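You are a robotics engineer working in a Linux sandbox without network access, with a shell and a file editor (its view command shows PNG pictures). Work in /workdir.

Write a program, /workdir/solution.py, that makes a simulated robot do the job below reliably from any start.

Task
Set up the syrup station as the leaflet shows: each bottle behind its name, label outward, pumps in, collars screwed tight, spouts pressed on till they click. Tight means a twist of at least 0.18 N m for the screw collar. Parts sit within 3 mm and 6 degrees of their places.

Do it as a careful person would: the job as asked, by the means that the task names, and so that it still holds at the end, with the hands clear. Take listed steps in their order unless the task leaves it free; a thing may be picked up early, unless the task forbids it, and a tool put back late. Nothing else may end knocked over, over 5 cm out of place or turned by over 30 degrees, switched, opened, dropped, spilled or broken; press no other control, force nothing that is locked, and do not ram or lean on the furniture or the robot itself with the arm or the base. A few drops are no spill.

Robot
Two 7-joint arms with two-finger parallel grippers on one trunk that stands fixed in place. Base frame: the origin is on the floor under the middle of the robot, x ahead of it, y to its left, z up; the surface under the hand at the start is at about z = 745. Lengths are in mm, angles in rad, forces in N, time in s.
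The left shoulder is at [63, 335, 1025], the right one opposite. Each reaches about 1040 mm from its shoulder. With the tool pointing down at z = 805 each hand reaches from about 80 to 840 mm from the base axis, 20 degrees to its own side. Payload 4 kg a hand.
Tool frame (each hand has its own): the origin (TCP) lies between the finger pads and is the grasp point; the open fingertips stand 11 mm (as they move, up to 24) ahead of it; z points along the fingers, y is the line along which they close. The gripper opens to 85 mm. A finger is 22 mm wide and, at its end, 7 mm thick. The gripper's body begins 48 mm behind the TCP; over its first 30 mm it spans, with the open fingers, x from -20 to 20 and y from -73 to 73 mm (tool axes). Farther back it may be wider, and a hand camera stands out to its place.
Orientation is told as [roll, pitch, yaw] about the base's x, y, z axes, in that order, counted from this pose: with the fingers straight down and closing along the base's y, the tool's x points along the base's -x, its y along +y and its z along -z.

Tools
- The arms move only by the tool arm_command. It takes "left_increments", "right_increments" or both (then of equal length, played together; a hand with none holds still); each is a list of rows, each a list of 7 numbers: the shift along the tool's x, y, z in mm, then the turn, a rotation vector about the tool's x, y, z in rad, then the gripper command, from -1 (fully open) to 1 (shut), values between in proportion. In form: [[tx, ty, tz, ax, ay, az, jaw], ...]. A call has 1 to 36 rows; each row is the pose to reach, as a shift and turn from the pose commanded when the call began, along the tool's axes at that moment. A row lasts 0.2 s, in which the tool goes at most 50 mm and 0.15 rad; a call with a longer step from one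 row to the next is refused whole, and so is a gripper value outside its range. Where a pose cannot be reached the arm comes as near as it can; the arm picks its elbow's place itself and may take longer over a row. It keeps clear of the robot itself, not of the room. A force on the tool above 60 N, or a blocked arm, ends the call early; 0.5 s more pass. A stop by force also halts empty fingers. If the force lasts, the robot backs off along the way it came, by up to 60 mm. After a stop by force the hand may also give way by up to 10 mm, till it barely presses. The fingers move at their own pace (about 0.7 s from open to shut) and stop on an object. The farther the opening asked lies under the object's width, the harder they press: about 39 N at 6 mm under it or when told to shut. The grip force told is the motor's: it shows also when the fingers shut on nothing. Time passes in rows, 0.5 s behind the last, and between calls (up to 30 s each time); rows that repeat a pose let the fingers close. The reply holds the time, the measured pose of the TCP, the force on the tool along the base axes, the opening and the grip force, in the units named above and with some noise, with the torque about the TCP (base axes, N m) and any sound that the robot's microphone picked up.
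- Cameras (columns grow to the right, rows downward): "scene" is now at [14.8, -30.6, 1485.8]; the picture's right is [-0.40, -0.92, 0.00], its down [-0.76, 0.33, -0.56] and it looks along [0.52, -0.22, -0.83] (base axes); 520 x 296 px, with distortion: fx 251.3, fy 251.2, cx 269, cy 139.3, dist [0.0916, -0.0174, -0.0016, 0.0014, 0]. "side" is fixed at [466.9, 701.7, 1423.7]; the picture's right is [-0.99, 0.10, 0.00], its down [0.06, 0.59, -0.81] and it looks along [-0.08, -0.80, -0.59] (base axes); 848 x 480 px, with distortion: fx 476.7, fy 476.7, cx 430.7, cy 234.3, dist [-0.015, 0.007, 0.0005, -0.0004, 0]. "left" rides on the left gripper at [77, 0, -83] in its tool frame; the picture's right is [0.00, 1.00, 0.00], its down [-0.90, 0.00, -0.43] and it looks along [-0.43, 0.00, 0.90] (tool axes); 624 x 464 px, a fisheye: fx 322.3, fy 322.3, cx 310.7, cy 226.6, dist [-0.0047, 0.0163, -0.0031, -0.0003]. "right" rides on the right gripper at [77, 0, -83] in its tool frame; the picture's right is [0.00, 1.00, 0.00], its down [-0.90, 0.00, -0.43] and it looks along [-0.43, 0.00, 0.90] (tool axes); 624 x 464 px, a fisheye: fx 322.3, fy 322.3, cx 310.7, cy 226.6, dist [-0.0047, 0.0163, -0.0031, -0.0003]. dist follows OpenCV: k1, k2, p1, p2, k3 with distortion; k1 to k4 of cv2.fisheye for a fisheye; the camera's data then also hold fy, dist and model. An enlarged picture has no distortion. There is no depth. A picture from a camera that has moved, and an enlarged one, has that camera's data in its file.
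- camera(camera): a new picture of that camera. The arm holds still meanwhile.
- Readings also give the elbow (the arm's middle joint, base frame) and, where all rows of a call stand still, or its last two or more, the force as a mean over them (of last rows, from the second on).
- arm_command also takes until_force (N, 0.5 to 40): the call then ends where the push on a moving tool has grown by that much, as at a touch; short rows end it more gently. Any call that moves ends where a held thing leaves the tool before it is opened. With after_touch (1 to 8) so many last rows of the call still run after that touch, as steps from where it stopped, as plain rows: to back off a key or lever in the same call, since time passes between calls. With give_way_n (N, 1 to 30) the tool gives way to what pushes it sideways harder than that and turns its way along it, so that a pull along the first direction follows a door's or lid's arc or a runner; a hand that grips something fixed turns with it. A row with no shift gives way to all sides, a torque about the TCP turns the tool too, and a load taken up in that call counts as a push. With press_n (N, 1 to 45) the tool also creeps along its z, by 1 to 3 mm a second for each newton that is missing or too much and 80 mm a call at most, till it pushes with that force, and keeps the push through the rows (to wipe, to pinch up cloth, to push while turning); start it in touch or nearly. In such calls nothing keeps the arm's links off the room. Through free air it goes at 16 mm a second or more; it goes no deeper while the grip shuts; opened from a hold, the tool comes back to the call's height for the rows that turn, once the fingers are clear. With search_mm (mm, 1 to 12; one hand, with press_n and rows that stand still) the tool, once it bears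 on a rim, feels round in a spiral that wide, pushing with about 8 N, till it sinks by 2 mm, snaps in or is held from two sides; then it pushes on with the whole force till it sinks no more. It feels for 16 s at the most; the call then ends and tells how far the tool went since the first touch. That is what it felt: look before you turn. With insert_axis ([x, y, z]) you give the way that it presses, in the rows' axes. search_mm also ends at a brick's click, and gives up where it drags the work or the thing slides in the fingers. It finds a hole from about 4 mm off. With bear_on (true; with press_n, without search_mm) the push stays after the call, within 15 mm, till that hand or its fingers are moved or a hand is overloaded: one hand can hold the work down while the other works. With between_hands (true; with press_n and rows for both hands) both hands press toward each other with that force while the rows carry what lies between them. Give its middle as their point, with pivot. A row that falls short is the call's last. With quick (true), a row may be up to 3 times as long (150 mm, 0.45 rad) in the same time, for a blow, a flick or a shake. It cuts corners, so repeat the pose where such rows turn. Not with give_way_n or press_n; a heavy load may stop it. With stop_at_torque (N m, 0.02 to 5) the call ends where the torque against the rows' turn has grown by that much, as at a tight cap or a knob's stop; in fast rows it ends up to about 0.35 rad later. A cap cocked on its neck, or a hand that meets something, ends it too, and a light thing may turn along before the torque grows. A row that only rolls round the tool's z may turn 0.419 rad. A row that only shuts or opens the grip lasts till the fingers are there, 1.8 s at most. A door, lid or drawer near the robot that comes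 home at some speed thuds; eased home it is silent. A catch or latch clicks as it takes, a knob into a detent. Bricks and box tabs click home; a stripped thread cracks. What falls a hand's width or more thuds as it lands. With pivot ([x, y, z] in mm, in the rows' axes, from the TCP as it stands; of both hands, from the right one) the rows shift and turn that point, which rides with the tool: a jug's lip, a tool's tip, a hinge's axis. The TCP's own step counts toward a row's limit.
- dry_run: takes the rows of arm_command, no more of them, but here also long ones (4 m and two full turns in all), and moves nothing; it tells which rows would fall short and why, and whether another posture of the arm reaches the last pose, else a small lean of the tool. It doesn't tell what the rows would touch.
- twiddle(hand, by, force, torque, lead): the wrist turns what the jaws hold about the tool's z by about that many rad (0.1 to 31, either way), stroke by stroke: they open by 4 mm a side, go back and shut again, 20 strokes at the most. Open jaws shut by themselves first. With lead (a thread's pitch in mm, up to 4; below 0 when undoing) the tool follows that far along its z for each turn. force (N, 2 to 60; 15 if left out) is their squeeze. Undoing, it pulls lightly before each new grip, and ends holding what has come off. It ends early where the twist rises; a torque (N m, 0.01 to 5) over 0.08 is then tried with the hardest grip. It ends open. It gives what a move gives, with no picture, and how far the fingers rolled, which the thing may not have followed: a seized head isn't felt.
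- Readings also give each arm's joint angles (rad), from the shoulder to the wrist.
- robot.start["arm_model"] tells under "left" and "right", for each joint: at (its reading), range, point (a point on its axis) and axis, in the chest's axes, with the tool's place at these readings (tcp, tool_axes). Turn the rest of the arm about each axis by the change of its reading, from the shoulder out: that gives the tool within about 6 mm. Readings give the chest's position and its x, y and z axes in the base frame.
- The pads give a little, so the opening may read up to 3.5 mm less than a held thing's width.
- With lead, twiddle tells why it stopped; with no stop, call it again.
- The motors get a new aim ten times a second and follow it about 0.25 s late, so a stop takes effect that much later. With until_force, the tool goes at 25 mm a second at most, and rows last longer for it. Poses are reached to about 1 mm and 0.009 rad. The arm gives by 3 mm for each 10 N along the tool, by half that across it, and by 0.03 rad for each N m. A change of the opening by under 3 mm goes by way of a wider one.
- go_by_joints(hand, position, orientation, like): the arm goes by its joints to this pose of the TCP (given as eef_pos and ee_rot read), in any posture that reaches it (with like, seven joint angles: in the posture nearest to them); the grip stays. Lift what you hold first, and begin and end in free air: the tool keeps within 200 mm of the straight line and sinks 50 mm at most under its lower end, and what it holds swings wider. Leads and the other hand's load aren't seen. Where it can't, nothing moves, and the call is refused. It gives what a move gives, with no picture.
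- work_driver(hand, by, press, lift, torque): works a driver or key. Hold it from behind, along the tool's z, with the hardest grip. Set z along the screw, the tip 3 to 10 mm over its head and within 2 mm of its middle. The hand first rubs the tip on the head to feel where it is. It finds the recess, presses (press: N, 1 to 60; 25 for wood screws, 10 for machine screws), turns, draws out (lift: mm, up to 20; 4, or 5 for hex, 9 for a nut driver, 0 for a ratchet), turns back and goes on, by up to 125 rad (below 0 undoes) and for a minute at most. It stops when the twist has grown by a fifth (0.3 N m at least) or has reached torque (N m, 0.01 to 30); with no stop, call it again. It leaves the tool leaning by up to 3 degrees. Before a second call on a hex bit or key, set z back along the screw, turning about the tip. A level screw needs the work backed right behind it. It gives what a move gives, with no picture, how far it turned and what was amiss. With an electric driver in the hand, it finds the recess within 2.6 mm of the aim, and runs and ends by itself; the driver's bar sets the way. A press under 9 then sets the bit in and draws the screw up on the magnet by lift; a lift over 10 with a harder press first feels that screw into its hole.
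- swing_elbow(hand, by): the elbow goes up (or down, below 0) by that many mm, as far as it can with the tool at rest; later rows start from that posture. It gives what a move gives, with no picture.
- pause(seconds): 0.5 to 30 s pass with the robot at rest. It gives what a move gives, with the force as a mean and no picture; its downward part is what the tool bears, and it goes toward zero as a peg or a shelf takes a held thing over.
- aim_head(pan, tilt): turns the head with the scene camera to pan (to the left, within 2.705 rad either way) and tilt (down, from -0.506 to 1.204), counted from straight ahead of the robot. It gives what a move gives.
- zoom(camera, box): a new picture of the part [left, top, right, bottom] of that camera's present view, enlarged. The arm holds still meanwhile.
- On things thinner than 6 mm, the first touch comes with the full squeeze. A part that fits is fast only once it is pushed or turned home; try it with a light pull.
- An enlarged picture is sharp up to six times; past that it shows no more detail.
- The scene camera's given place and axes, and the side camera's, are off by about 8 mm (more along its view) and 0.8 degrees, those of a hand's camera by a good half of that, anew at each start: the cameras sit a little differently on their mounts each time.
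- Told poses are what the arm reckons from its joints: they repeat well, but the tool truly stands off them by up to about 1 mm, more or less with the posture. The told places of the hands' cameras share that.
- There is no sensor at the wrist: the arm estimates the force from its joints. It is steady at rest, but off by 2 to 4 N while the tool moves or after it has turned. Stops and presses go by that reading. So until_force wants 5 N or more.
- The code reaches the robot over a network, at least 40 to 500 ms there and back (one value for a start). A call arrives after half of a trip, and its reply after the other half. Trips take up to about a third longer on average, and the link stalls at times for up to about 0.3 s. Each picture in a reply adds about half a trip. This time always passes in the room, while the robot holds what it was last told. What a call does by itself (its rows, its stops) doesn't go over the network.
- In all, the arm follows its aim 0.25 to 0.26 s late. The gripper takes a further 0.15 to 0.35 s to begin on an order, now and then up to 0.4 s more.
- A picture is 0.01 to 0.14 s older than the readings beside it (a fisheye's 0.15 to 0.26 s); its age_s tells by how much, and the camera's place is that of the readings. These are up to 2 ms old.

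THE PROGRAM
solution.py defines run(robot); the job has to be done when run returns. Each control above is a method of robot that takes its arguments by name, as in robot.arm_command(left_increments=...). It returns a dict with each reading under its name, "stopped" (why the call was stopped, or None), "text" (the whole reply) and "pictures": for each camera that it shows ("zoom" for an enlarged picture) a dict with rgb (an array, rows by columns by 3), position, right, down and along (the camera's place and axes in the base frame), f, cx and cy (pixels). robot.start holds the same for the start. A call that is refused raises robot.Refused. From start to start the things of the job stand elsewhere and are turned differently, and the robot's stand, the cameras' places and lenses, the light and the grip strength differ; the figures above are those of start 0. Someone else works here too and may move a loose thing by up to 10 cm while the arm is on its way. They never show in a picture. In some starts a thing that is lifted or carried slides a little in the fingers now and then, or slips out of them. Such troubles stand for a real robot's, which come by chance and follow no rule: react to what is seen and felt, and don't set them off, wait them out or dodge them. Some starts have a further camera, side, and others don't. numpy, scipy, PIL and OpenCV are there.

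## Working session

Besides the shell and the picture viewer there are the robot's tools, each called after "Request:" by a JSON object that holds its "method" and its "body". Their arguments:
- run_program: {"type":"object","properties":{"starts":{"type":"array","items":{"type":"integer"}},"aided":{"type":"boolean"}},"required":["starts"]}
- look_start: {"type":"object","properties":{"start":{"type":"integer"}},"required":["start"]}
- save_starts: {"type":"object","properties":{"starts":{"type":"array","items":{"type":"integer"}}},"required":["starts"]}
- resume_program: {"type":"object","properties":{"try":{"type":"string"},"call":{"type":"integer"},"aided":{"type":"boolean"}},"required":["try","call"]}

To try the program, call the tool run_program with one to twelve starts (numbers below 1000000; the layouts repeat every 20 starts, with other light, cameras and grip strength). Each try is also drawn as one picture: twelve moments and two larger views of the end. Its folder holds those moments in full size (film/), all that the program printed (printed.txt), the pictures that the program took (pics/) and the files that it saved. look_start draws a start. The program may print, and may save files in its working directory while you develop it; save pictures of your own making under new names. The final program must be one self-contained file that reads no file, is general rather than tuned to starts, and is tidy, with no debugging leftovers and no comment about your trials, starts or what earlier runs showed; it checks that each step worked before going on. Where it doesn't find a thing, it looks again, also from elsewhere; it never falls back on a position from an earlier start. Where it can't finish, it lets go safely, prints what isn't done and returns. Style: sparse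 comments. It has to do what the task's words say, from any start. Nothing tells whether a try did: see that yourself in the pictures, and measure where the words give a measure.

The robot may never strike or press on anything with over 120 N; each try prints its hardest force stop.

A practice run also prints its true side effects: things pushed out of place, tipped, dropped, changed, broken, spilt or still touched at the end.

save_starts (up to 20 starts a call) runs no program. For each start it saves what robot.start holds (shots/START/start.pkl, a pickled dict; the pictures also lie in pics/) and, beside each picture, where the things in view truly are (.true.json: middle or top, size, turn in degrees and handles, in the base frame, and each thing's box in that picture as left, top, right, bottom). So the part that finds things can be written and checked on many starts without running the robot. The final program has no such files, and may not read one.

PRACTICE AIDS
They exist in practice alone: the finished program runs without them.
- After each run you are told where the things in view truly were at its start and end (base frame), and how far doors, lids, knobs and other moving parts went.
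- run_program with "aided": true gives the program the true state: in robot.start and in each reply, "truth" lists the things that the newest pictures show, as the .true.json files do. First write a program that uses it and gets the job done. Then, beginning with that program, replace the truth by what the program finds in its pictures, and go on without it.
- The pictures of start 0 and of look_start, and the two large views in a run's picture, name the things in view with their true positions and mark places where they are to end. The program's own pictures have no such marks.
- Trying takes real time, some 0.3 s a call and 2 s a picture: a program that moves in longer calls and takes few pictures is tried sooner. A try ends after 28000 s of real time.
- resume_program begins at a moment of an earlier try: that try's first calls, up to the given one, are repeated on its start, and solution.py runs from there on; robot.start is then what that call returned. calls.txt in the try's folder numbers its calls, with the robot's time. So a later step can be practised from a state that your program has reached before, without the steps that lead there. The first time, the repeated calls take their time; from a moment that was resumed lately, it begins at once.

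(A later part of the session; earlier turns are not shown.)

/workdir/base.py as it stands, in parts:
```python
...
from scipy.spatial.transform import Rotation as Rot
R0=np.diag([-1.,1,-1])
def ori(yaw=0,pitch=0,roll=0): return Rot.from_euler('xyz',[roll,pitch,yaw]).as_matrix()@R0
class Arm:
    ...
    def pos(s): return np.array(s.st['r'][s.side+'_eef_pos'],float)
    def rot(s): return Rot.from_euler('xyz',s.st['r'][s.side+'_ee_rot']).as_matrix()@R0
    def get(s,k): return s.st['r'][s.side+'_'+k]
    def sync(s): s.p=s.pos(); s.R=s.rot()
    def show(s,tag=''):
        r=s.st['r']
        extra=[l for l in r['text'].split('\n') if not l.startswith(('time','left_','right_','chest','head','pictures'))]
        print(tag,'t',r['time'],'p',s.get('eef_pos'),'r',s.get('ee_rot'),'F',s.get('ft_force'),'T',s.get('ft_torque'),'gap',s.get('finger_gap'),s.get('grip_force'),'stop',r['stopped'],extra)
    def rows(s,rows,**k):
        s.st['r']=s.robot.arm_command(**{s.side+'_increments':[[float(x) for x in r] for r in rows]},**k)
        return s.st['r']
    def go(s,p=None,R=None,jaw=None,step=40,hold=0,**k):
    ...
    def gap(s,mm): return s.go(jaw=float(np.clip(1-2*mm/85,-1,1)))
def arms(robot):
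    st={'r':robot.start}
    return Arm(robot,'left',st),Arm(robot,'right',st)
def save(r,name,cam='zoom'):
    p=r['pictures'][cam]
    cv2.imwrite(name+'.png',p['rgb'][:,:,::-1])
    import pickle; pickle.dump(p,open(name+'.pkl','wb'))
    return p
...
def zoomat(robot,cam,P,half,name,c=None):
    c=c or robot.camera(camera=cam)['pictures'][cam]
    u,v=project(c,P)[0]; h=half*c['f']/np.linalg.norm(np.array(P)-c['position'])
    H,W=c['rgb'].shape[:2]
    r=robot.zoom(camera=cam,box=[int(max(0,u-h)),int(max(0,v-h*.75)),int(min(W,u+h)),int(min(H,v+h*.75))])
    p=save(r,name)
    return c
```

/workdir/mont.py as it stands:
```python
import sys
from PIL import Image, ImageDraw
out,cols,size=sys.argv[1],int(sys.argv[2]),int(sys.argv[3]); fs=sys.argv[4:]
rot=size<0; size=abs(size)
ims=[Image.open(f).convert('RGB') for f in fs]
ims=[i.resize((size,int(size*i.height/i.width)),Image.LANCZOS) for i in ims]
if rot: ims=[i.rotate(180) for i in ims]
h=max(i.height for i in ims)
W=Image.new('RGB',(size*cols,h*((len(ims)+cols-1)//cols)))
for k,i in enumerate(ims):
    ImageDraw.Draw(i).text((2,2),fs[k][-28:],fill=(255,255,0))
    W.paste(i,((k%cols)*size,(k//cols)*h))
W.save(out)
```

View /workdir/v/m.png

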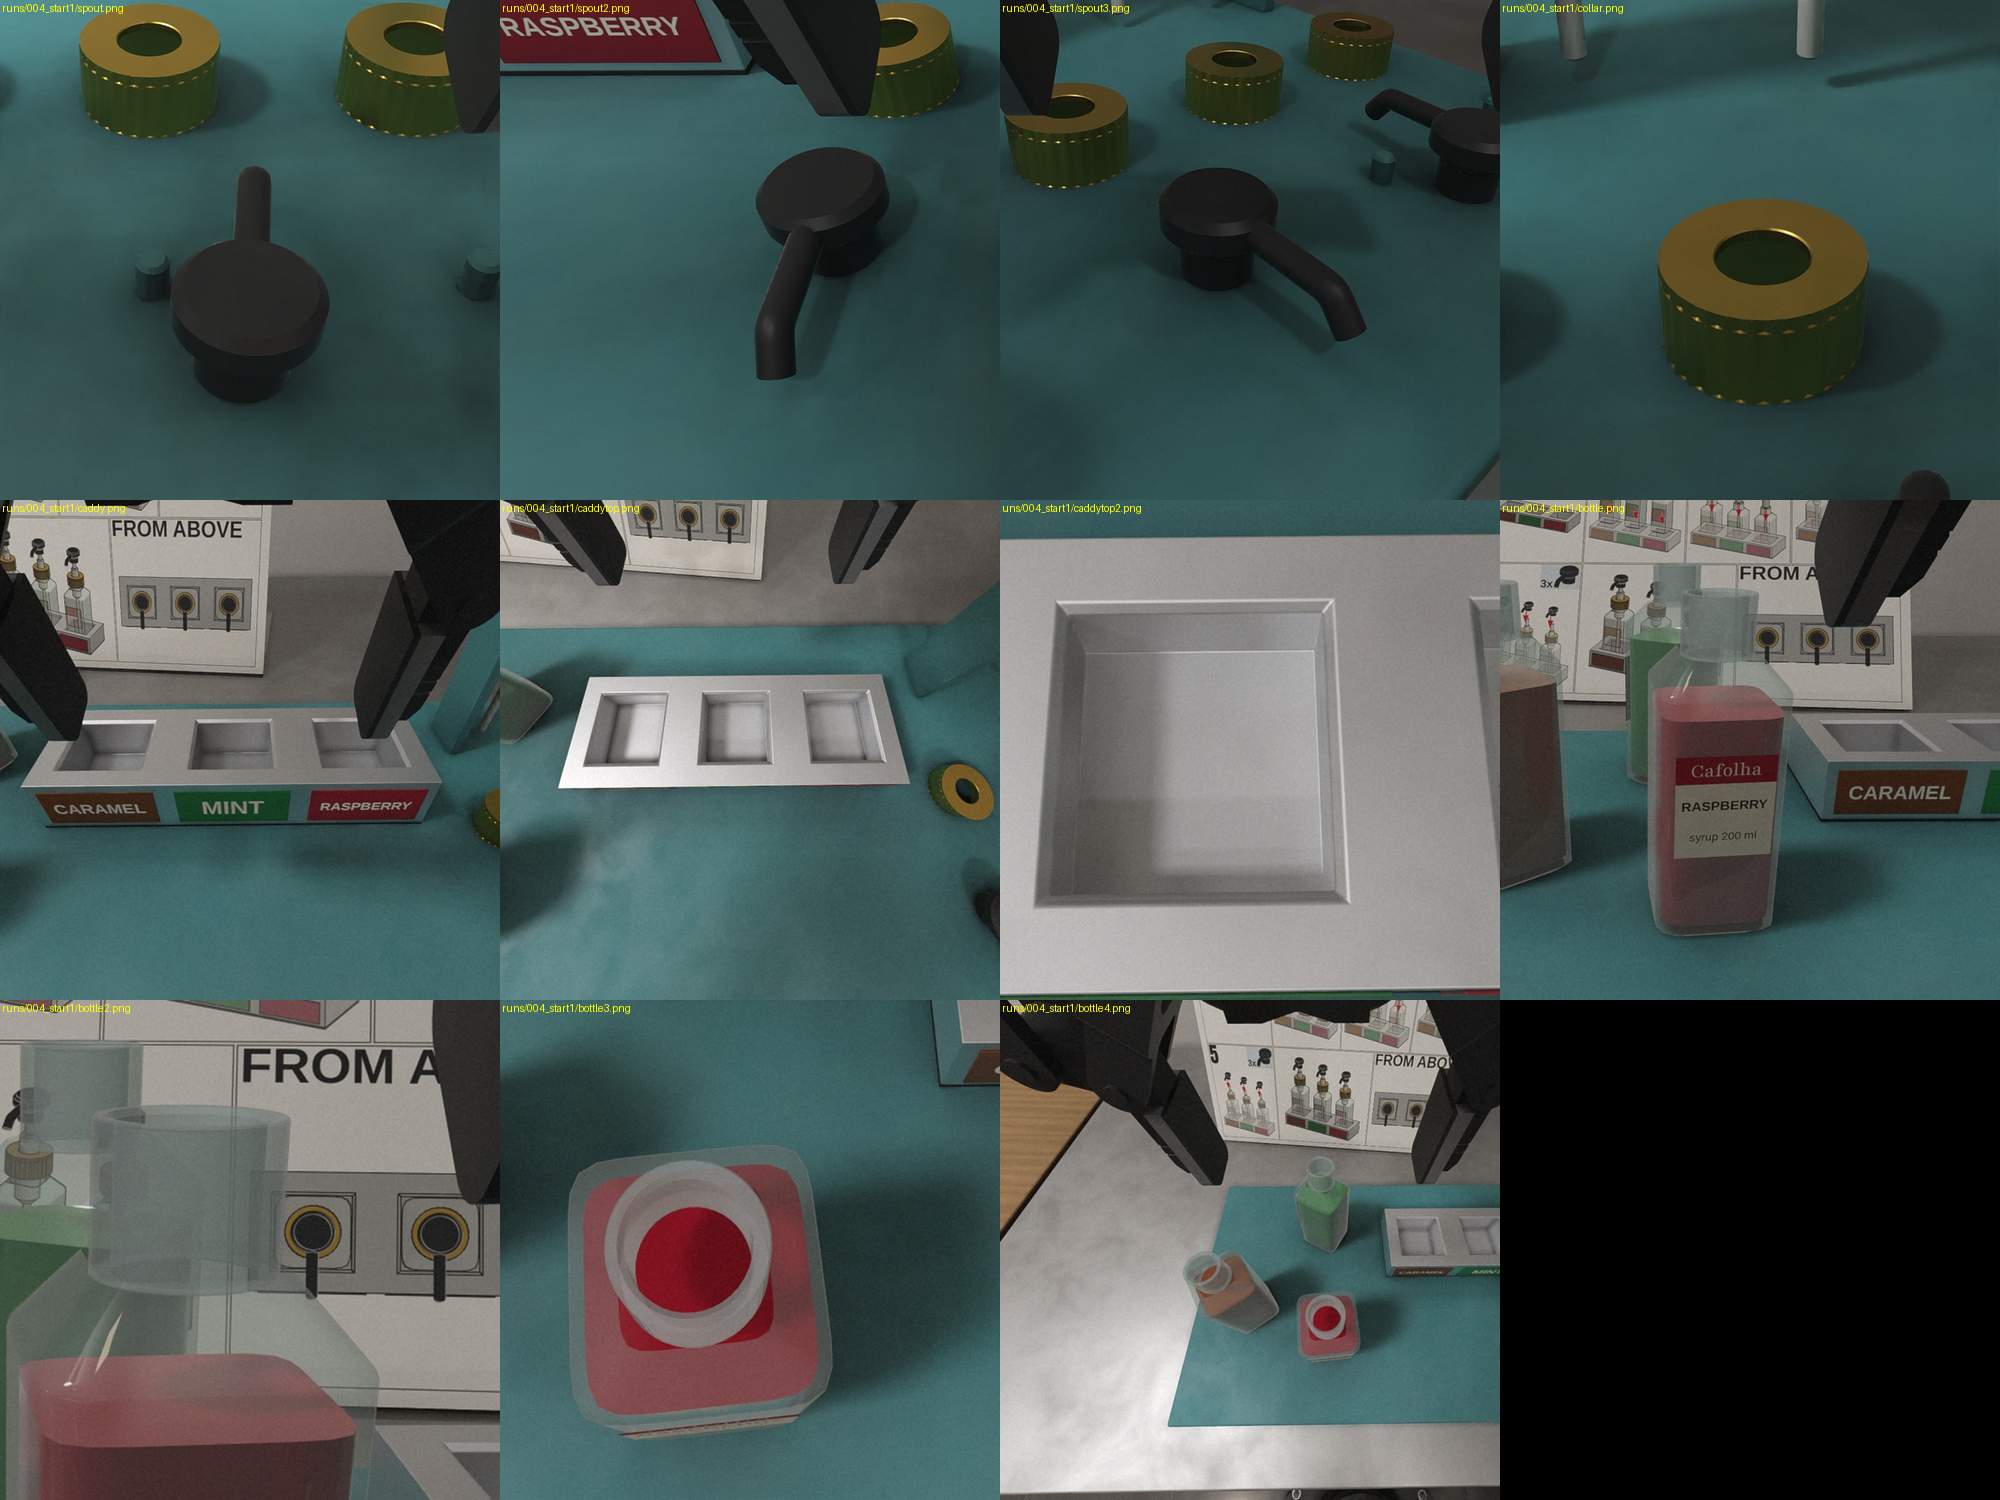

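```bash
cd /workdir && cat >> base.py <<'E'
def things(r,name): return [t for t in r['truth'] if name in t['name']]
def brief(r,name):
    for t in things(r,name): print('    ',t['name'],t['centre'],t['yaw'],t['tilt'],t['foot_top_z'],{k:v for k,v in t.items() if k not in('name','centre','yaw','tilt','foot_top_z','size')})
def fine(A,p,R):
    for i in range(3):
        A.sync(); A.go(p,R); 
        e=np.linalg.norm(A.pos()-p)
        print('  fine',np.round(A.pos()-p,1),np.round(Rot.from_matrix(A.rot()@R.T).as_rotvec(),3))
        if e<.3: break
E
sed -i "s/'stop',r\['stopped'\],extra)/'q',s.get('joint angles'),'stop',r['stopped'],extra)/" base.py
cat > e1.py <<'E'
def run(robot):
    L,R=arms(robot)
    pi=np.pi
    r=robot.dry_run(left_increments=[[0,0,50,0,0,0,-1],[-500,0,50,0,0,0,-1]]); print(r['text'],{k:v for k,v in r.items() if k not in('text','truth')})
    r=robot.dry_run(left_increments=[[0,0,50,0,0,0,-1],[0,0,50,0,0,-4,-1]]); print(r['text'])
    r=robot.dry_run(left_increments=[[0,0,50,0,0,0,-1],[0,0,50,0,0,2.5,-1]]); print(r['text'])
    y=np.radians(5)+pi/2
    L.go([415,115,980],ori(y)); L.show('over')
    fine(L,[415,115,930],ori(y))
    save(robot.camera(camera='left'),'b0','left')
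    L.go([415,115,850],step=15); L.show('down')
    L.go(jaw=1); L.show('grip')
    L.go([415,115,910],step=15); L.show('up')
    save(robot.camera(camera='left'),'b1','left')
    L.go([430,-150,910],ori(pi/2)); L.show('')
    fine(L,[525,-152,900],ori(pi/2))
    r=robot.camera(camera='left');save(r,'b2','left'); brief(r,'rasp')
    R.go([450,-450,950],ori(pi/2,-1.0)); R.show('R')
    zoomat(robot,'right',[525,-152,960],200,'hand')
    L.go([525,-152,845],step=5,until_force=10); L.show('insert')
    brief(robot.camera(camera='right'),'rasp')
    L.go(jaw=-1); L.show('open')
    L.go([525,-152,960]); L.show('up')
    zoomat(robot,'right',[525,-152,1020],200,'hand2')
    L.go(R=ori(0)); L.show('up')
    zoomat(robot,'right',[525,-152,1020],200,'hand3')
    L.go([400,300,1050],ori(pi/2)); L.show('park')
    R.go([480,-270,1000],ori(pi/2)); R.show()
    R.gap(40)
    fine(R,[575,-270,960],ori(pi/2))
    save(robot.camera(camera='right'),'p0','right')
    R.go([575,-270,911],step=15); R.show('down')
    R.go(jaw=1); R.show('grip')
    R.go([575,-270,1050],step=20); R.show('up')
    fine(R,[525,-152,1050],ori(pi/2))
    r=robot.camera(camera='right');save(r,'p1','right'); brief(r,'syrup pump')
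    R.go([525,-152,940],step=10); R.show('down')
    R.go([525,-152,905],step=5,until_force=6); R.show('seat')
    R.gap(50); R.show('open')
    R.go([525,-152,980]); 
    r=robot.camera(camera='right');save(r,'p2','right'); brief(r,'syrup pump'); brief(r,'rasp')
    R.go([460,-313,980]); R.gap(60)
    fine(R,[480,-313,820],ori(pi/2))
    save(robot.camera(camera='right'),'c0','right')
    R.go([480,-313,782],step=10,until_force=8); R.show('down')
    R.go(jaw=1); R.show('grip')
    R.go([470,-313,980],step=20); R.show('up')
    fine(R,[525,-152,970],ori(pi/2))
    r=robot.camera(camera='right');save(r,'c1','right'); brief(r,'collar')
    R.go([525,-152,890],step=5,until_force=6); R.show('seat')
    r=robot.camera(camera='right');save(r,'c2','right'); brief(r,'collar')
    R.st['r']=robot.twiddle(hand='right',by=20,force=20,torque=0.25,lead=3); R.show('tw'); R.sync(); R.jaw=1-2*R.get('finger_gap')/85
    r=robot.camera(camera='right');save(r,'c3','right'); brief(r,'')
    R.gap(60); R.go(R.p+[0,0,80])
E
cat base.py e1.py > solution.py
```

```text
(no output)
```

Request:
{"method": "run_program", "body": {"starts": [14], "aided": true}}

```text
start 14: the program ran to its end; ended at 106 s after 65 calls; force stops 0; side effects: none; picture: runs/005_start14/film.png
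truly, at the start (base frame, mm): caramel syrup bottle middle [465.0, 210.0, 822.0], turned -82.0 degrees; syrup pump middle [575.0, -270.0, 845.0], turned -90.0 degrees; mint syrup bottle middle [560.0, 130.0, 822.0], turned -102.0 degrees; syrup pump middle [575.0, -325.0, 845.0], turned -90.0 degrees; raspberry syrup bottle middle [415.0, 115.0, 822.0], turned -85.0 degrees; syrup pump middle [575.0, -380.0, 845.0], turned -90.0 degrees; screw collar middle [480.0, -245.0, 766.0], turned -90.0 degrees; pump spout middle [395.0, -245.0, 768.0], turned -90.0 degrees; screw collar middle [480.0, -313.0, 766.0], turned -90.0 degrees; pump spout middle [395.0, -313.0, 768.0], turned -90.0 degrees; screw collar middle [480.0, -381.0, 766.0], turned -90.0 degrees; pump spout middle [395.0, -381.0, 768.0], turned -90.0 degrees; syrup caddy middle [525.0, -75.0, 775.0], turned -90.0 degrees; teal parts board middle [485.0, -75.0, 814.0], turned -90.0 degrees
truly, at the end (base frame, mm): caramel syrup bottle middle [465.0, 210.0, 822.0], turned -82.0 degrees; syrup pump middle [469.0, -82.0, 793.0], turned 180.0 degrees; mint syrup bottle middle [560.0, 130.0, 822.0], turned -102.0 degrees; syrup pump middle [575.0, -325.0, 845.0], turned -90.0 degrees; raspberry syrup bottle middle [435.0, -150.0, 794.0], turned -90.0 degrees; syrup pump middle [575.0, -380.0, 845.0], turned -90.0 degrees; screw collar middle [480.0, -245.0, 766.0], turned -90.0 degrees; pump spout middle [395.0, -245.0, 768.0], turned -90.0 degrees; screw collar middle [551.0, -364.0, 766.0], turned -89.0 degrees; pump spout middle [395.0, -313.0, 768.0], turned -90.0 degrees; screw collar middle [480.0, -381.0, 766.0], turned -90.0 degrees; pump spout middle [395.0, -381.0, 768.0], turned -90.0 degrees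; syrup caddy middle [525.0, -75.0, 775.0], turned -90.0 degrees; teal parts board middle [485.0, -75.0, 814.0], turned -90.0 degrees; syrup station leaflet middle [822.0, 61.0, 878.0], turned -80.0 degrees
ap 0.0 18.5 q [0.291, 0.67, 0.368, 1.948, -0.414, 0.597, -1.222] stop None ["right joints allow a turn about the tool's z of: [2.443, -5.76]"]
up t 90.3 p [469.7, -312.7, 981.0] r [-0.002, -0.002, 1.571] F [-0.7, -1.2, -1.7] T [0.19, -0.09, -0.24] gap 0.0 18.4 q [0.433, 0.321, 0.527, 1.728, -0.18, 1.136, -1.424] stop None ["right joints allow a turn about the tool's z of: [2.618, -5.76]"]
  fine [ 0.2  0.7 -1.4] [-0.002 -0.     0.   ]
  fine [ 0.  -1.   0.4] [ 0.002 -0.002  0.   ]
  fine [0.3 0.2 0.4] [ 0.002 -0.002  0.   ]
     screw collar [480.0, -245.0, 766.0] -90.0 0 [757.0, 775.0] {}
     screw collar [551.0, -364.0, 766.0] -89.0 0 [757.0, 775.0] {}
     screw collar [480.0, -381.0, 766.0] -90.0 0 [757.0, 775.0] {}
seat t 99.3 p [524.9, -152.3, 890.1] r [0.0, -0.002, 1.571] F [0.4, -1.2, -1.2] T [0.16, 0.03, 0.01] gap 0.0 18.2 q [0.625, 0.613, 0.421, 1.576, -0.284, 1.012, -1.693] stop None ["right joints allow a turn about the tool's z of: [1.92, -5.76]"]
     screw collar [480.0, -245.0, 766.0] -90.0 0 [757.0, 775.0] {}
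     screw collar [551.0, -364.0, 766.0] -89.0 0 [757.0, 775.0] {}
     screw collar [480.0, -381.0, 766.0] -90.0 0 [757.0, 775.0] {}
tw t 102.4 p [524.9, -152.2, 890.4] r [-0.002, -0.002, 1.571] F [0.7, -1.3, -1.0] T [0.11, 0.05, 0.02] gap 0.0 18.7 q [0.627, 0.613, 0.422, 1.576, -0.283, 1.012, -1.693] stop the jaws are shut, and hold nothing ['fingers rolled: 0.0', 'strokes: 0', 'stopped: the jaws are shut, and hold nothing']
     caramel syrup bottle [465.0, 210.0, 822.0] -82.0 0 [757.0, 887.0] {}
     syrup pump [469.0, -82.0, 793.0] 180.0 114 [743.0, 843.0] {}
     mint syrup bottle [560.0, 130.0, 822.0] -102.0 0 [757.0, 887.0] {}
     syrup pump [575.0, -325.0, 845.0] -90.0 0 [765.0, 925.0] {}
     raspberry syrup bottle [435.0, -150.0, 794.0] -90.0 77 [756.0, 833.0] {}
     syrup pump [575.0, -380.0, 845.0] -90.0 0 [765.0, 925.0] {}
     screw collar [480.0, -245.0, 766.0] -90.0 0 [757.0, 775.0] {}
     pump spout [395.0, -245.0, 768.0] -90.0 0 [757.0, 779.0] {}
     screw collar [551.0, -364.0, 766.0] -89.0 0 [757.0, 775.0] {}
     pump spout [395.0, -313.0, 768.0] -90.0 0 [757.0, 779.0] {}
     screw collar [480.0, -381.0, 766.0] -90.0 0 [757.0, 775.0] {}
     pump spout [395.0, -381.0, 768.0] -90.0 0 [757.0, 779.0] {}
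     syrup caddy [525.0, -75.0, 775.0] -90.0 0 [757.0, 793.0] {}
     teal parts board [485.0, -75.0, 814.0] -90.0 0 [745.0, 883.0] {}
     syrup station leaflet [822.0, 61.0, 878.0] -80.0 0 [745.0, 1010.0] {}
```

```bash
cd /workdir; D=$(ls -d runs/* | tail -1); sed -e 's/joints allow a turn about the tool.s z of//' $D/printed.txt | cut -c1-600
```

```text
left hand would fall short: row 2 (row 2: joint 6 at its end (1 is at the shoulder); short by 324.0 mm and 0.0 rad; no clear posture reaches the last pose from here) {'stopped': None, 'left hand would fall short': 'row 2 (row 2: joint 6 at its end (1 is at the shoulder); short by 324.0 mm and 0.0 rad; no clear posture reaches the last pose from here)', 'pictures': {}}
every row is in reach
left hand would fall short: row 2 (row 2: joint 6, 7 at its end (1 is at the shoulder); short by 1.0 mm and 1.152 rad; another posture of the arm reaches the last pose)
over t 4.9 p [414.6, 114.7, 980.5] r [-0.002, 0.002, 1.662] F [2.0, -0.7, -0.9] T [0.22, 0.03, -0.09] gap 85.1 0.1 q [0.576, 0.314, 0.044, 1.702, -0.016, 1.126, 0.953] stop None ["left : [2.269, -5.061]"]
  fine [0.4 0.5 0. ] [ 0.002  0.003 -0.007]
  fine [-0.1 -0.3 -0.3] [0.002 0.002 0.002]
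  fine [-0.2 -0.4 -0.4] [-0.002 -0.005  0.002]
down t 11.3 p [415.7, 114.9, 850.1] r [-0.005, 0.002, 1.66] F [2.2, -0.8, -1.0] T [0.2, 0.02, -0.18] gap 85.1 0.1 q [0.585, 0.504, 0.058, 1.904, -0.038, 0.73, 0.977] stop None ["left : [3.142, -5.061]"]
grip t 13.5 p [415.3, 114.9, 850.2] r [-0.007, 0.002, 1.66] F [2.4, -0.4, -2.1] T [0.11, 0.11, -0.14] gap 47.9 28.7 q [0.585, 0.503, 0.059, 1.908, -0.038, 0.726, 0.976] stop None ["left : [3.142, -5.061]"]
up t 15.7 p [415.3, 115.1, 910.0] r [-0.005, 0.003, 1.661] F [2.3, -0.9, -5.2] T [0.14, 0.19, -0.29] gap 25.5 28.2 q [0.581, 0.401, 0.054, 1.829, -0.026, 0.906, 0.965] stop None ["left : [3.316, -5.061]"]
 t 19.5 p [430.3, -149.3, 910.0] r [-0.005, 0.005, 1.572] F [3.0, 0.2, -5.3] T [0.02, 0.23, -0.14] gap 25.5 28.6 q [0.918, 0.806, 0.014, 1.075, -0.009, 1.251, 0.663] stop None ["left : [2.793, -4.189]"]
  fine [1.7 2.2 3.5] [-0.002  0.014  0.003]
  fine [ 0.  -0.3  0.3] [-0.     0.004  0.003]
  fine [-0.5 -0.6 -0.2] [ 0.003 -0.007 -0.006]
     raspberry syrup bottle [470.0, -150.0, 812.0] -90.0 56 [755.0, 868.0] {}
R t 28.8 p [450.1, -449.1, 951.5] r [-0.014, -1.002, 1.585] F [-1.4, 0.1, -3.2] T [0.11, -0.49, -0.24] gap 85.1 0.1 q [-0.578, 0.813, 0.346, 1.471, -0.792, 1.808, -0.435] stop None ["right : [2.793, -5.236]"]
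insert t 33.2 p [525.2, -151.5, 844.4] r [-0.007, -0.003, 1.567] F [0.1, -0.5, 0.9] T [0.11, -0.22, 0.04] gap 0.0 16.8 q [0.806, 1.051, 0.009, 0.777, 0.0, 1.312, 0.773] stop None ["left : [2.443, -4.189]", 'the right forearm leant on something, up to 8 N']
     raspberry syrup bottle [455.0, -150.0, 805.0] -90.0 65 [756.0, 855.0] {}
open t 35.9 p [524.7, -151.5, 844.7] r [-0.005, 0.0, 1.567] F [1.9, -0.2, -1.0] T [0.03, -0.09, -0.03] gap 85.1 0.1 q [0.805, 1.049, 0.007, 0.78, -0.002, 1.311, 0.771] stop None ["left : [2.443, -4.189]", 'the right forearm leant on something, up to 9 N']
up t 37.4 p [524.9, -152.5, 960.3] r [-0.005, 0.0, 1.567] F [0.2, 0.5, -1.0] T [-0.01, -0.07, 0.01] gap 85.1 0.0 q [0.805, 1.005, 0.002, 0.504, 0.002, 1.628, 0.771] stop None ["left : [2.443, -4.014]", 'the right forearm leant on something, up to 9 N']
up t 42.4 p [525.3, -152.5, 960.6] r [-0.002, 0.002, 0.004] F [-2.0, -1.8, -1.5] T [0.47, -0.19, -0.01] gap 85.1 0.1 q [0.752, 1.026, -0.227, 0.476, 0.192, 1.649, 2.283] stop None ["left : [0.873, -5.585]", 'the right forearm leant on something, up to 9 N']
park t 47.5 p [398.6, 299.4, 1049.5] r [0.006, 0.007, 1.574] F [-0.2, -0.1, 0.0] T [0.14, -0.08, -0.07] gap 85.1 0.2 q [0.195, 0.089, 0.126, 1.754, -0.017, 1.302, 1.501] stop None ["left : [1.571, -4.538]", 'the right forearm leant on something, up to 10 N']
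 t 50.2 p [479.9, -269.7, 1000.1] r [-0.003, 0.002, 1.571] F [-3.4, -2.0, -0.5] T [0.13, -0.52, 0.02] gap 85.1 0.1 q [0.518, 0.333, 0.513, 1.644, -0.169, 1.208, -1.539] stop None ["right : [2.443, -5.76]", 'the right forearm leant on something, up to 8 N']
  fine [ 0.3  0.8 -0.6] [-0.002 -0.     0.002]
  fine [-0.4 -0.8  1.1] [-0.002 -0.002  0.   ]
  fine [ 0.1  0.4 -0.4] [0.009 0.005 0.   ]
down t 58.8 p [574.4, -269.3, 910.3] r [0.005, -0.009, 1.572] F [-1.8, 0.8, 0.7] T [-0.25, -0.3, -0.25] gap 40.0 0.0 q [0.382, 0.637, 0.459, 1.464, -0.309, 1.115, -1.433] stop None ["right : [2.094, -5.585]"]
grip t 60.6 p [575.3, -269.6, 910.7] r [0.004, -0.009, 1.571] F [-2.3, -0.3, 0.1] T [-0.2, -0.33, -0.29] gap 14.8 29.0 q [0.38, 0.639, 0.459, 1.461, -0.309, 1.117, -1.433] stop None ["right : [2.094, -5.585]"]
up t 62.9 p [575.0, -270.7, 1049.1] r [0.005, -0.009, 1.571] F [-4.3, -1.3, -0.9] T [-0.18, -0.63, -0.31] gap 14.8 29.0 q [0.375, 0.532, 0.489, 1.175, -0.25, 1.494, -1.496] stop None ["right : [1.92, -5.411]"]
  fine [0.7 0.2 0.2] [-0.001 -0.004 -0.002]
  fine [-0.2  0.8 -0.3] [-0.    -0.002 -0.002]
  fine [ 0.4 -0.7 -0.1] [-0.    -0.002 -0.002]
     syrup pump [526.0, -153.0, 984.0] -90.0 1 [904.0, 1064.0] {}
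     syrup pump [575.0, -325.0, 845.0] -90.0 0 [765.0, 925.0] {}
     syrup pump [575.0, -380.0, 845.0] -90.0 0 [765.0, 925.0] {}
down t 70.7 p [524.7, -152.9, 939.9] r [-0.002, 0.0, 1.569] F [-2.5, -2.6, -2.4] T [0.07, -0.51, 0.01] gap 14.8 28.7 q [0.651, 0.557, 0.463, 1.501, -0.262, 1.145, -1.71] stop None ["right : [1.92, -5.76]"]
seat t 73.2 p [524.9, -152.2, 910.7] r [-0.004, 0.0, 1.571] F [-1.4, 1.8, 2.7] T [-0.25, -0.1, 0.1] gap 14.8 29.5 q [0.646, 0.59, 0.45, 1.548, -0.279, 1.065, -1.696] stop stopped in row 7 (right hand): the force on the tool changed by as much as was asked; the commanded pose now lies on the row's line, as far along as the tool got ["right : [1.92, -5.76]", "stopped in row 7 (right hand): the force on the tool changed by as much as was asked; the commanded pose now lies on the row's line, as far along as the tool got"]
open t 74.9 p [524.8, -153.3, 910.8] r [-0.002, 0.0, 1.571] F [-1.2, 2.2, 2.4] T [-0.25, -0.14, -0.06] gap 50.7 0.1 q [0.644, 0.588, 0.45, 1.55, -0.279, 1.065, -1.695] stop None ["right : [1.92, -5.76]"]
     syrup pump [469.0, -82.0, 793.0] 180.0 114 [743.0, 843.0] {}
     syrup pump [575.0, -325.0, 845.0] -90.0 0 [765.0, 925.0] {}
     syrup pump [575.0, -380.0, 845.0] -90.0 0 [765.0, 925.0] {}
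     raspberry syrup bottle [435.0, -150.0, 794.0] -90.0 77 [756.0, 833.0] {}
  fine [0.1 0.1 0.2] [0.002 0.002 0.   ]
down t 85.4 p [480.2, -312.5, 782.0] r [0.0, -0.002, 1.571] F [-2.5, -2.6, -0.4] T [0.53, -0.26, 0.05] gap 60.5 0.1 q [0.291, 0.67, 0.368, 1.946, -0.414, 0.597, -1.22] stop None ["right : [2.443, -5.76]"]
grip t 87.3 p [480.3, -312.4, 782.3] r [0.0, -0.002, 1.571] F [-1.9, -2.6, -0.1] T [0.54, -0.15, 0.02] gap 0.0 18.5 q [0.291, 0.67, 0.368, 1.948, -0.414, 0.597, -1.222] stop None ["right : [2.443, -5.76]"]
up t 90.3 p [469.7, -312.7, 981.0] r [-0.002, -0.002, 1.571] F [-0.7, -1.2, -1.7] T [0.19, -0.09, -0.24] gap 0.0 18.4 q [0.433, 0.321, 0.527, 1.728, -0.18, 1.136, -1.424] stop None ["right : [2.618, -5.76]"]
  fine [ 0.2  0.7 -1.4] [-0.002 -0.     0.   ]
  fine [ 0.  -1.   0.4] [ 0.002 -0.002  0.   ]
  fine [0.3 0.2 0.4] [ 0.002 -0.002  0.   ]
     screw collar [480.0, -245.0, 766.0] -90.0 0 [757.0, 775.0] {}
     screw collar [551.0, -364.0, 766.0] -89.0 0 [757.0, 775.0] {}
     screw collar [480.0, -381.0, 766.0] -90.0 0 [757.0, 775.0] {}
seat t 99.3 p [524.9, -152.3, 890.1] r [0.0, -0.002, 1.571] F [0.4, -1.2, -1.2] T [0.16, 0.03, 0.01] gap 0.0 18.2 q [0.625, 0.613, 0.421, 1.576, -0.284, 1.012, -1.693] stop None ["right : [1.92, -5.76]"]
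     screw collar [480.0, -245.0, 766.0] -90.0 0 [757.0, 775.0] {}
     screw collar [551.0, -364.0, 766.0] -89.0 0 [757.0, 775.0] {}
     screw collar [480.0, -381.0, 766.0] -90.0 0 [757.0, 775.0] {}
tw t 102.4 p [524.9, -152.2, 890.4] r [-0.002, -0.002, 1.571] F [0.7, -1.3, -1.0] T [0.11, 0.05, 0.02] gap 0.0 18.7 q [0.627, 0.613, 0.422, 1.576, -0.283, 1.012, -1.693] stop the jaws are shut, and hold nothing ['fingers rolled: 0.0', 'strokes: 0', 'stopped: the jaws are shut, and hold nothing']
     caramel syrup bottle [465.0, 210.0, 822.0] -82.0 0 [757.0, 887.0] {}
     syrup pump [469.0, -82.0, 793.0] 180.0 114 [743.0, 843.0] {}
     mint syrup bottle [560.0, 130.0, 822.0] -102.0 0 [757.0, 887.0] {}
     syrup pump [575.0, -325.0, 845.0] -90.0 0 [765.0, 925.0] {}
     raspberry syrup bottle [435.0, -150.0, 794.0] -90.0 77 [756.0, 833.0] {}
     syrup pump [575.0, -380.0, 845.0] -90.0 0 [765.0, 925.0] {}
     screw collar [480.0, -245.0, 766.0] -90.0 0 [757.0, 775.0] {}
     pump spout [395.0, -245.0, 768.0] -90.0 0 [757.0, 779.0] {}
     screw collar [551.0, -364.0, 766.0] -89.0 0 [757.0, 775.0] {}
     pump spout [395.0, -313.0, 768.0] -90.0 0 [757.0, 779.0] {}
     screw collar [480.0, -381.0, 766.0] -90.0 0 [757.0, 775.0] {}
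     pump spout [395.0, -381.0, 768.0] -90.0 0 [757.0, 779.0] {}
     syrup caddy [525.0, -75.0, 775.0] -90.0 0 [757.0, 793.0] {}
     teal parts board [485.0, -75.0, 814.0] -90.0 0 [745.0, 883.0] {}
     syrup station leaflet [822.0, 61.0, 878.0] -80.0 0 [745.0, 1010.0] {}
```

View /workdir/runs/005_start14/film.png

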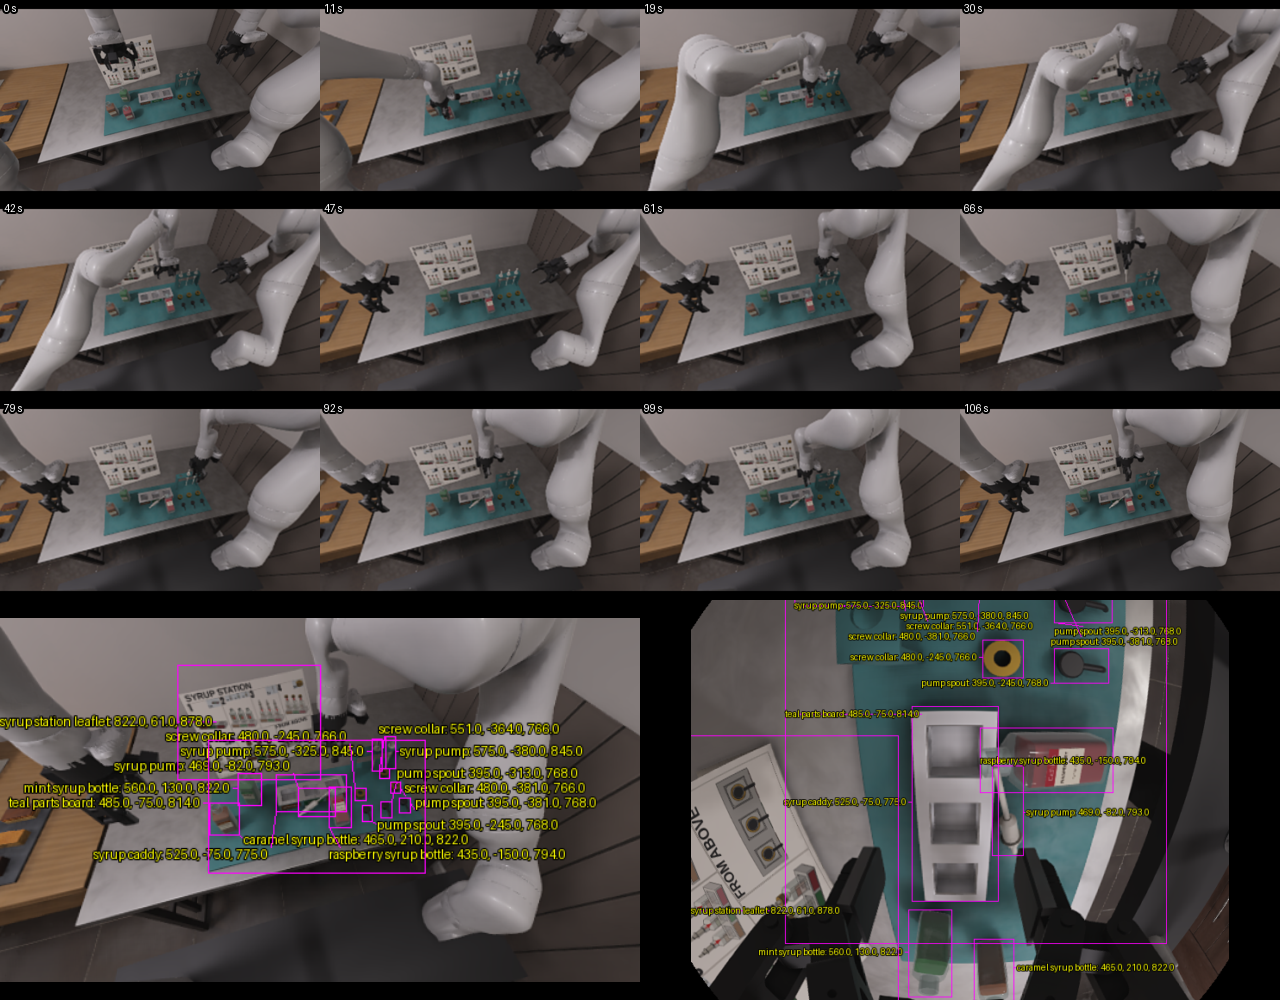

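```bash
cd /workdir && D=runs/005_start14; python3 mont.py v/m.png 4 480 $D/{b0,b1,hand,hand2,hand3,p0,p1,c0}.png
```

```text
(no output)
```

View /workdir/v/m.png

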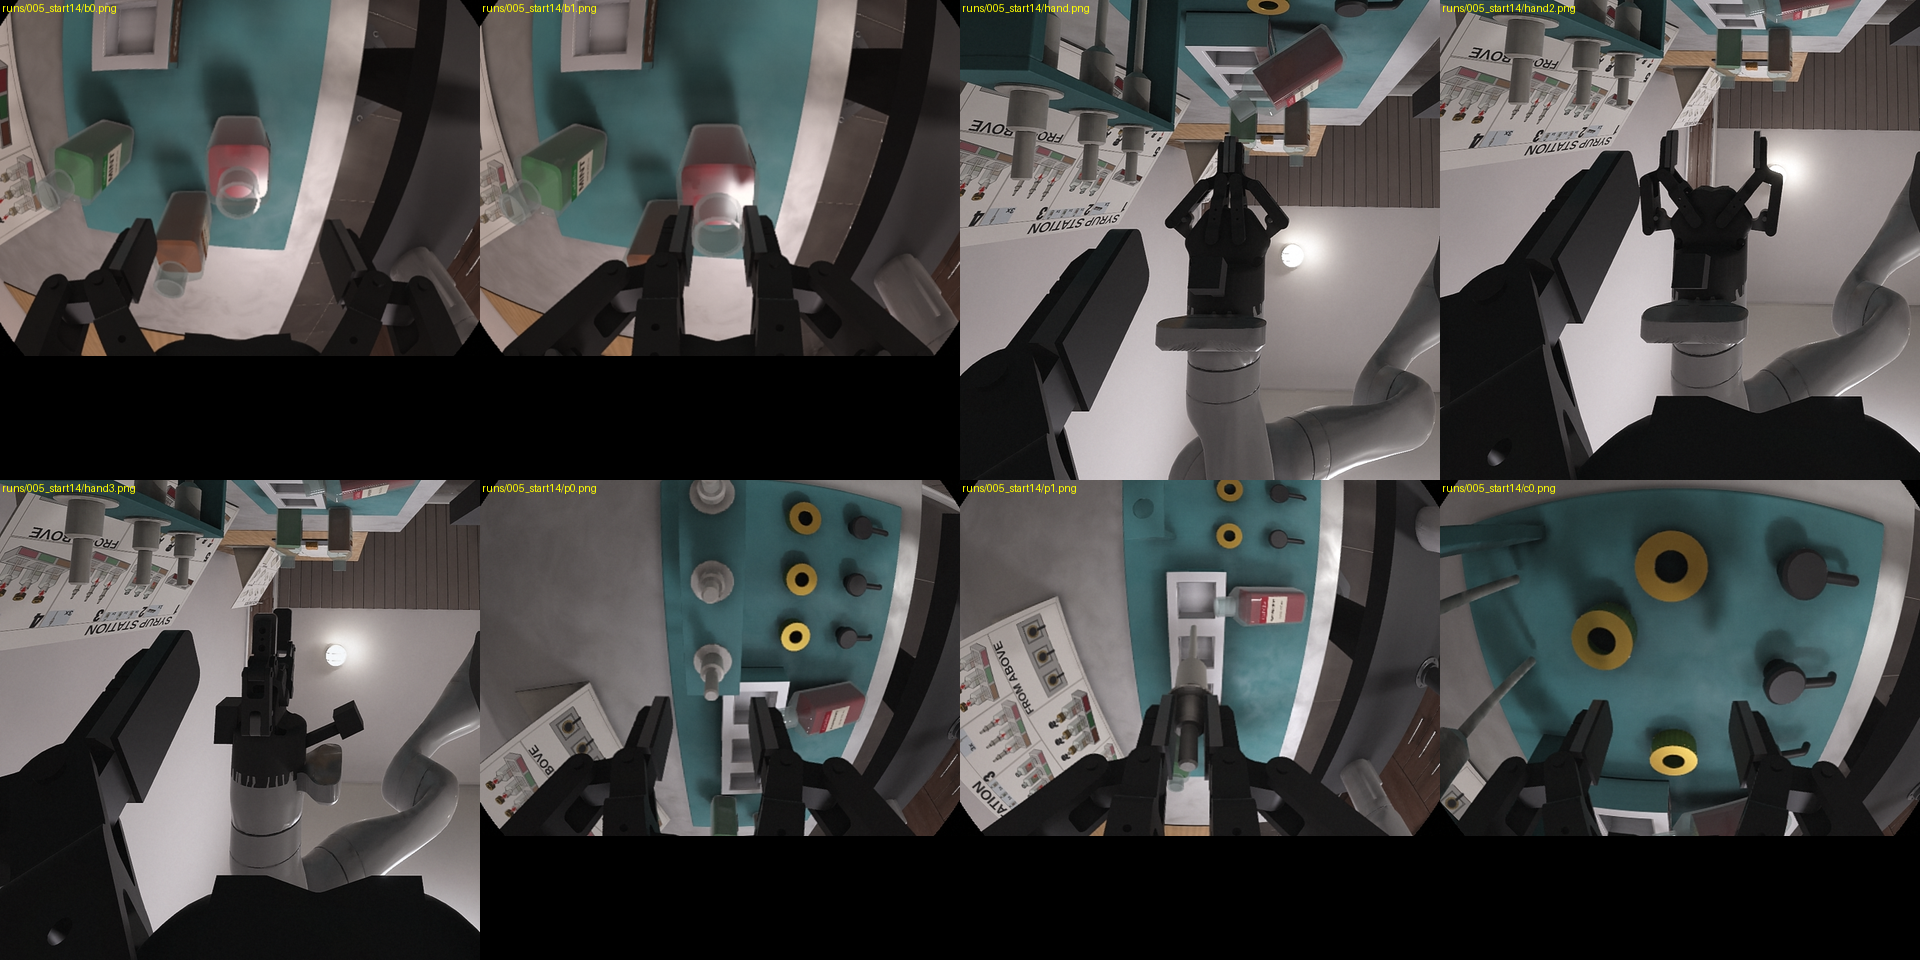

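```bash
cd /workdir && python3 - <<'E'
s=open('base.py').read()
s=s.replace("R0=np.diag","import builtins\ndef print(*a): builtins.print(*a,file=open('log.txt','a'))\nR0=np.diag",1)
a=s.index("    def show"); b=s.index("    def rows")
s=s[:a]+'''    def show(s,tag=''):
        r=s.st['r']
        extra=[l[:150] for l in r['text'].split('\\n') if not l.startswith(('time','left_','right_','chest','head','pictures','left joints','right joints'))]
        print(tag,'t',r['time'],'p',s.get('eef_pos'),'F',s.get('ft_force'),'Tz',s.get('ft_torque')[2],'gap',s.get('finger_gap'),s.get('grip_force'),extra or '')
'''+s[b:]
s+='''
def inhand(A,name):
    r=A.robot.camera(camera=A.side)
    t=min(things(r,name),key=lambda t:np.linalg.norm(np.array(t['centre'])-A.pos()))
    print('     ',name,t['centre'],'rel',np.round(np.array(t['centre'])-A.pos(),1),'yaw',t['yaw'],'tilt',t['tilt'])
    return t
'''
open('base.py','w').write(s)
E
cat > e1.py <<'E'
def run(robot):
    L,R=arms(robot)
    pi=np.pi
    cad=np.array(things(robot.start,'caddy')[0]['centre']); px,py=cad[0],cad[1]-77
    b=things(robot.start,'rasp')[0]
    for k in range(4):
        x,y,_=b['centre']; yaw=np.radians((b['yaw']+45)%90+45)
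        L.go([x,y,950],ori(yaw),jaw=-1); b=inhand(L,'rasp')
        if b['centre'][:2]!=[x,y]: continue
        L.go([x,y,847],step=15); L.go(jaw=1); L.show('grip')
        L.go([x,y,860],step=4); L.show('up1'); b=inhand(L,'rasp')
        L.go([x,y,905],step=10); L.show('up'); b=inhand(L,'rasp')
        if L.get('finger_gap')>45: break
        L.go([x,y,847],step=5,until_force=6); L.show('put'); L.go(jaw=-1); L.go([x,y,950]); b=inhand(L,'rasp')
    L.go([px-95,py,905],ori(pi/2)); L.show('')
    L.go([px,py,900],ori(pi/2)); inhand(L,'rasp')
    L.go([px,py,840],step=5,until_force=10); L.show('insert'); inhand(L,'rasp')
    L.go(jaw=-1); L.go([px,py,960]); inhand(L,'rasp')
    L.go([400,300,1050],ori(pi/2))
    x,y=cad[0]+50,cad[1]-195
    R.go([x-90,y,1000],ori(pi/2),jaw=0)
    R.go([x,y,960]); inhand(R,'syrup pump')
    R.go([x,y,911],step=15); R.go(jaw=1); R.show('grip')
    R.go([x,y,1050],step=20); R.show('up'); inhand(R,'syrup pump')
    R.go([px,py,1050],ori(pi/2)); inhand(R,'syrup pump')
    R.go([px,py,960],step=10); R.show('down')
    R.go([px,py,905],step=5,until_force=6); R.show('seat'); inhand(R,'syrup pump')
    R.gap(55); R.go([px,py,980]); inhand(R,'syrup pump'); inhand(R,'rasp')
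    R.go([cad[0]-45,cad[1]-170,980]); x,y,_=inhand(R,'collar')['centre']
    R.go([x,y,830]); x,y,_=inhand(R,'collar')['centre']; R.go([x,y,830])
    R.go([x,y,782],step=10,until_force=8); R.show('down')
    R.go(jaw=1); R.show('grip'); inhand(R,'collar')
    R.go([x,y,980],step=20); R.show('up')
    R.go([px,py,970],ori(pi/2)); inhand(R,'collar')
    R.go([px,py,890],step=5,until_force=6); R.show('seat'); inhand(R,'collar')
    for k in range(4):
        R.st['r']=robot.twiddle(hand='right',by=5,force=20,torque=0.25,lead=3); R.show('tw'); R.sync(); R.jaw=1-2*R.get('finger_gap')/85
        print(R.st['r']['stopped'],R.get('ee_rot'))
        inhand(R,'collar'); inhand(R,'rasp'); inhand(R,'syrup pump'); inhand(R,'caddy')
        if R.st['r']['stopped']: break
    R.gap(55); R.go(R.p+[0,0,80])
    R.go([cad[0]-130,cad[1]-170,980],ori(pi-.01)); t=inhand(R,'spout'); x,y,_=t['centre']
    R.go([x,y,830]); t=inhand(R,'spout'); x,y,_=t['centre']; R.go([x,y,830])
    R.go([x,y,790],step=10,until_force=8); R.show('down')
    R.go(jaw=1); R.show('grip'); inhand(R,'spout')
    R.go([x,y,980],step=20); R.show('up')
    R.go([px,py,980],ori(pi)); inhand(R,'spout')
    R.go([px,py,930],step=3,until_force=6); R.show('seat'); inhand(R,'spout'); inhand(R,'syrup pump')
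    for k in range(4):
        R.go(R.p-[0,0,4],step=1); R.show('press'); inhand(R,'spout'); inhand(R,'syrup pump')
    R.gap(55); R.show('open'); R.go([px,py,1000]); inhand(R,'spout'); inhand(R,'syrup pump')
E
cat base.py e1.py > solution.py
```

```text
(no output)
```

Request:
{"method": "run_program", "body": {"starts": [14,3], "aided": true}}

```text
start 14: the program ran to its end; ended at 222 s after 93 calls; force stops 0; side effects: none; picture: runs/006_start14/film.png
truly, at the start (base frame, mm): caramel syrup bottle middle [465.0, 210.0, 822.0], turned -82.0 degrees; syrup pump middle [575.0, -270.0, 845.0], turned -90.0 degrees; mint syrup bottle middle [560.0, 130.0, 822.0], turned -102.0 degrees; syrup pump middle [575.0, -325.0, 845.0], turned -90.0 degrees; raspberry syrup bottle middle [415.0, 115.0, 822.0], turned -85.0 degrees; syrup pump middle [575.0, -380.0, 845.0], turned -90.0 degrees; screw collar middle [480.0, -245.0, 766.0], turned -90.0 degrees; pump spout middle [395.0, -245.0, 768.0], turned -90.0 degrees; screw collar middle [480.0, -313.0, 766.0], turned -90.0 degrees; pump spout middle [395.0, -313.0, 768.0], turned -90.0 degrees; screw collar middle [480.0, -381.0, 766.0], turned -90.0 degrees; pump spout middle [395.0, -381.0, 768.0], turned -90.0 degrees; syrup caddy middle [525.0, -75.0, 775.0], turned -90.0 degrees; teal parts board middle [485.0, -75.0, 814.0], turned -90.0 degrees
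truly, at the end (base frame, mm): caramel syrup bottle middle [465.0, 210.0, 822.0], turned -82.0 degrees; syrup pump middle [525.0, -155.0, 857.0], turned -98.0 degrees; mint syrup bottle middle [560.0, 130.0, 822.0], turned -102.0 degrees; syrup pump middle [575.0, -325.0, 845.0], turned -90.0 degrees; raspberry syrup bottle middle [525.0, -155.0, 830.0], turned -90.0 degrees; syrup pump middle [575.0, -380.0, 845.0], turned -90.0 degrees; screw collar middle [525.0, -155.0, 891.0], turned 168.0 degrees; pump spout middle [736.0, -140.0, 754.0], turned 93.0 degrees; screw collar middle [480.0, -313.0, 766.0], turned -90.0 degrees; pump spout middle [395.0, -313.0, 768.0], turned -90.0 degrees; screw collar middle [480.0, -381.0, 766.0], turned -90.0 degrees; pump spout middle [395.0, -381.0, 768.0], turned -90.0 degrees; syrup caddy middle [525.0, -75.0, 775.0], turned -90.0 degrees; teal parts board middle [485.0, -75.0, 814.0], turned -90.0 degrees; syrup station leaflet middle [822.0, 61.0, 878.0], turned -80.0 degrees

start 3: the program ran to its end; ended at 237 s after 98 calls; force stops 0; side effects: none; picture: runs/006_start3/film.png
truly, at the start (base frame, mm): caramel syrup bottle middle [465.0, 210.0, 822.0], turned -82.0 degrees; syrup pump middle [575.0, -270.0, 845.0], turned -90.0 degrees; mint syrup bottle middle [560.0, 130.0, 822.0], turned -102.0 degrees; syrup pump middle [575.0, -325.0, 845.0], turned -90.0 degrees; raspberry syrup bottle middle [415.0, 115.0, 822.0], turned -85.0 degrees; syrup pump middle [575.0, -380.0, 845.0], turned -90.0 degrees; screw collar middle [480.0, -245.0, 766.0], turned -90.0 degrees; pump spout middle [395.0, -245.0, 768.0], turned -90.0 degrees; screw collar middle [480.0, -313.0, 766.0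], turned -90.0 degrees; pump spout middle [395.0, -313.0, 768.0], turned -90.0 degrees; screw collar middle [489.0, -385.0, 766.0], turned -69.0 degrees; pump spout middle [395.0, -381.0, 768.0], turned -90.0 degrees; syrup caddy middle [525.0, -75.0, 775.0], turned -90.0 degrees; teal parts board middle [485.0, -75.0, 814.0], turned -90.0 degrees
truly, at the end (base frame, mm): caramel syrup bottle middle [465.0, 210.0, 822.0], turned -82.0 degrees; syrup pump middle [574.0, -270.0, 845.0], turned -74.0 degrees; mint syrup bottle middle [560.0, 130.0, 822.0], turned -102.0 degrees; syrup pump middle [575.0, -325.0, 845.0], turned -90.0 degrees; raspberry syrup bottle middle [525.0, -155.0, 830.0], turned -90.0 degrees; syrup pump middle [575.0, -380.0, 845.0], turned -90.0 degrees; screw collar middle [525.0, -155.0, 897.0], turned -154.0 degrees; pump spout middle [528.0, -152.0, 917.0], turned -88.0 degrees; screw collar middle [480.0, -313.0, 766.0], turned -90.0 degrees; pump spout middle [395.0, -313.0, 768.0], turned -90.0 degrees; screw collar middle [489.0, -385.0, 766.0], turned -69.0 degrees; pump spout middle [395.0, -381.0, 768.0], turned -90.0 degrees; syrup caddy middle [525.0, -75.0, 775.0], turned -90.0 degrees; teal parts board middle [485.0, -75.0, 814.0], turned -90.0 degrees; syrup station leaflet middle [772.0, 152.0, 878.0], turned -87.0 degrees
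```

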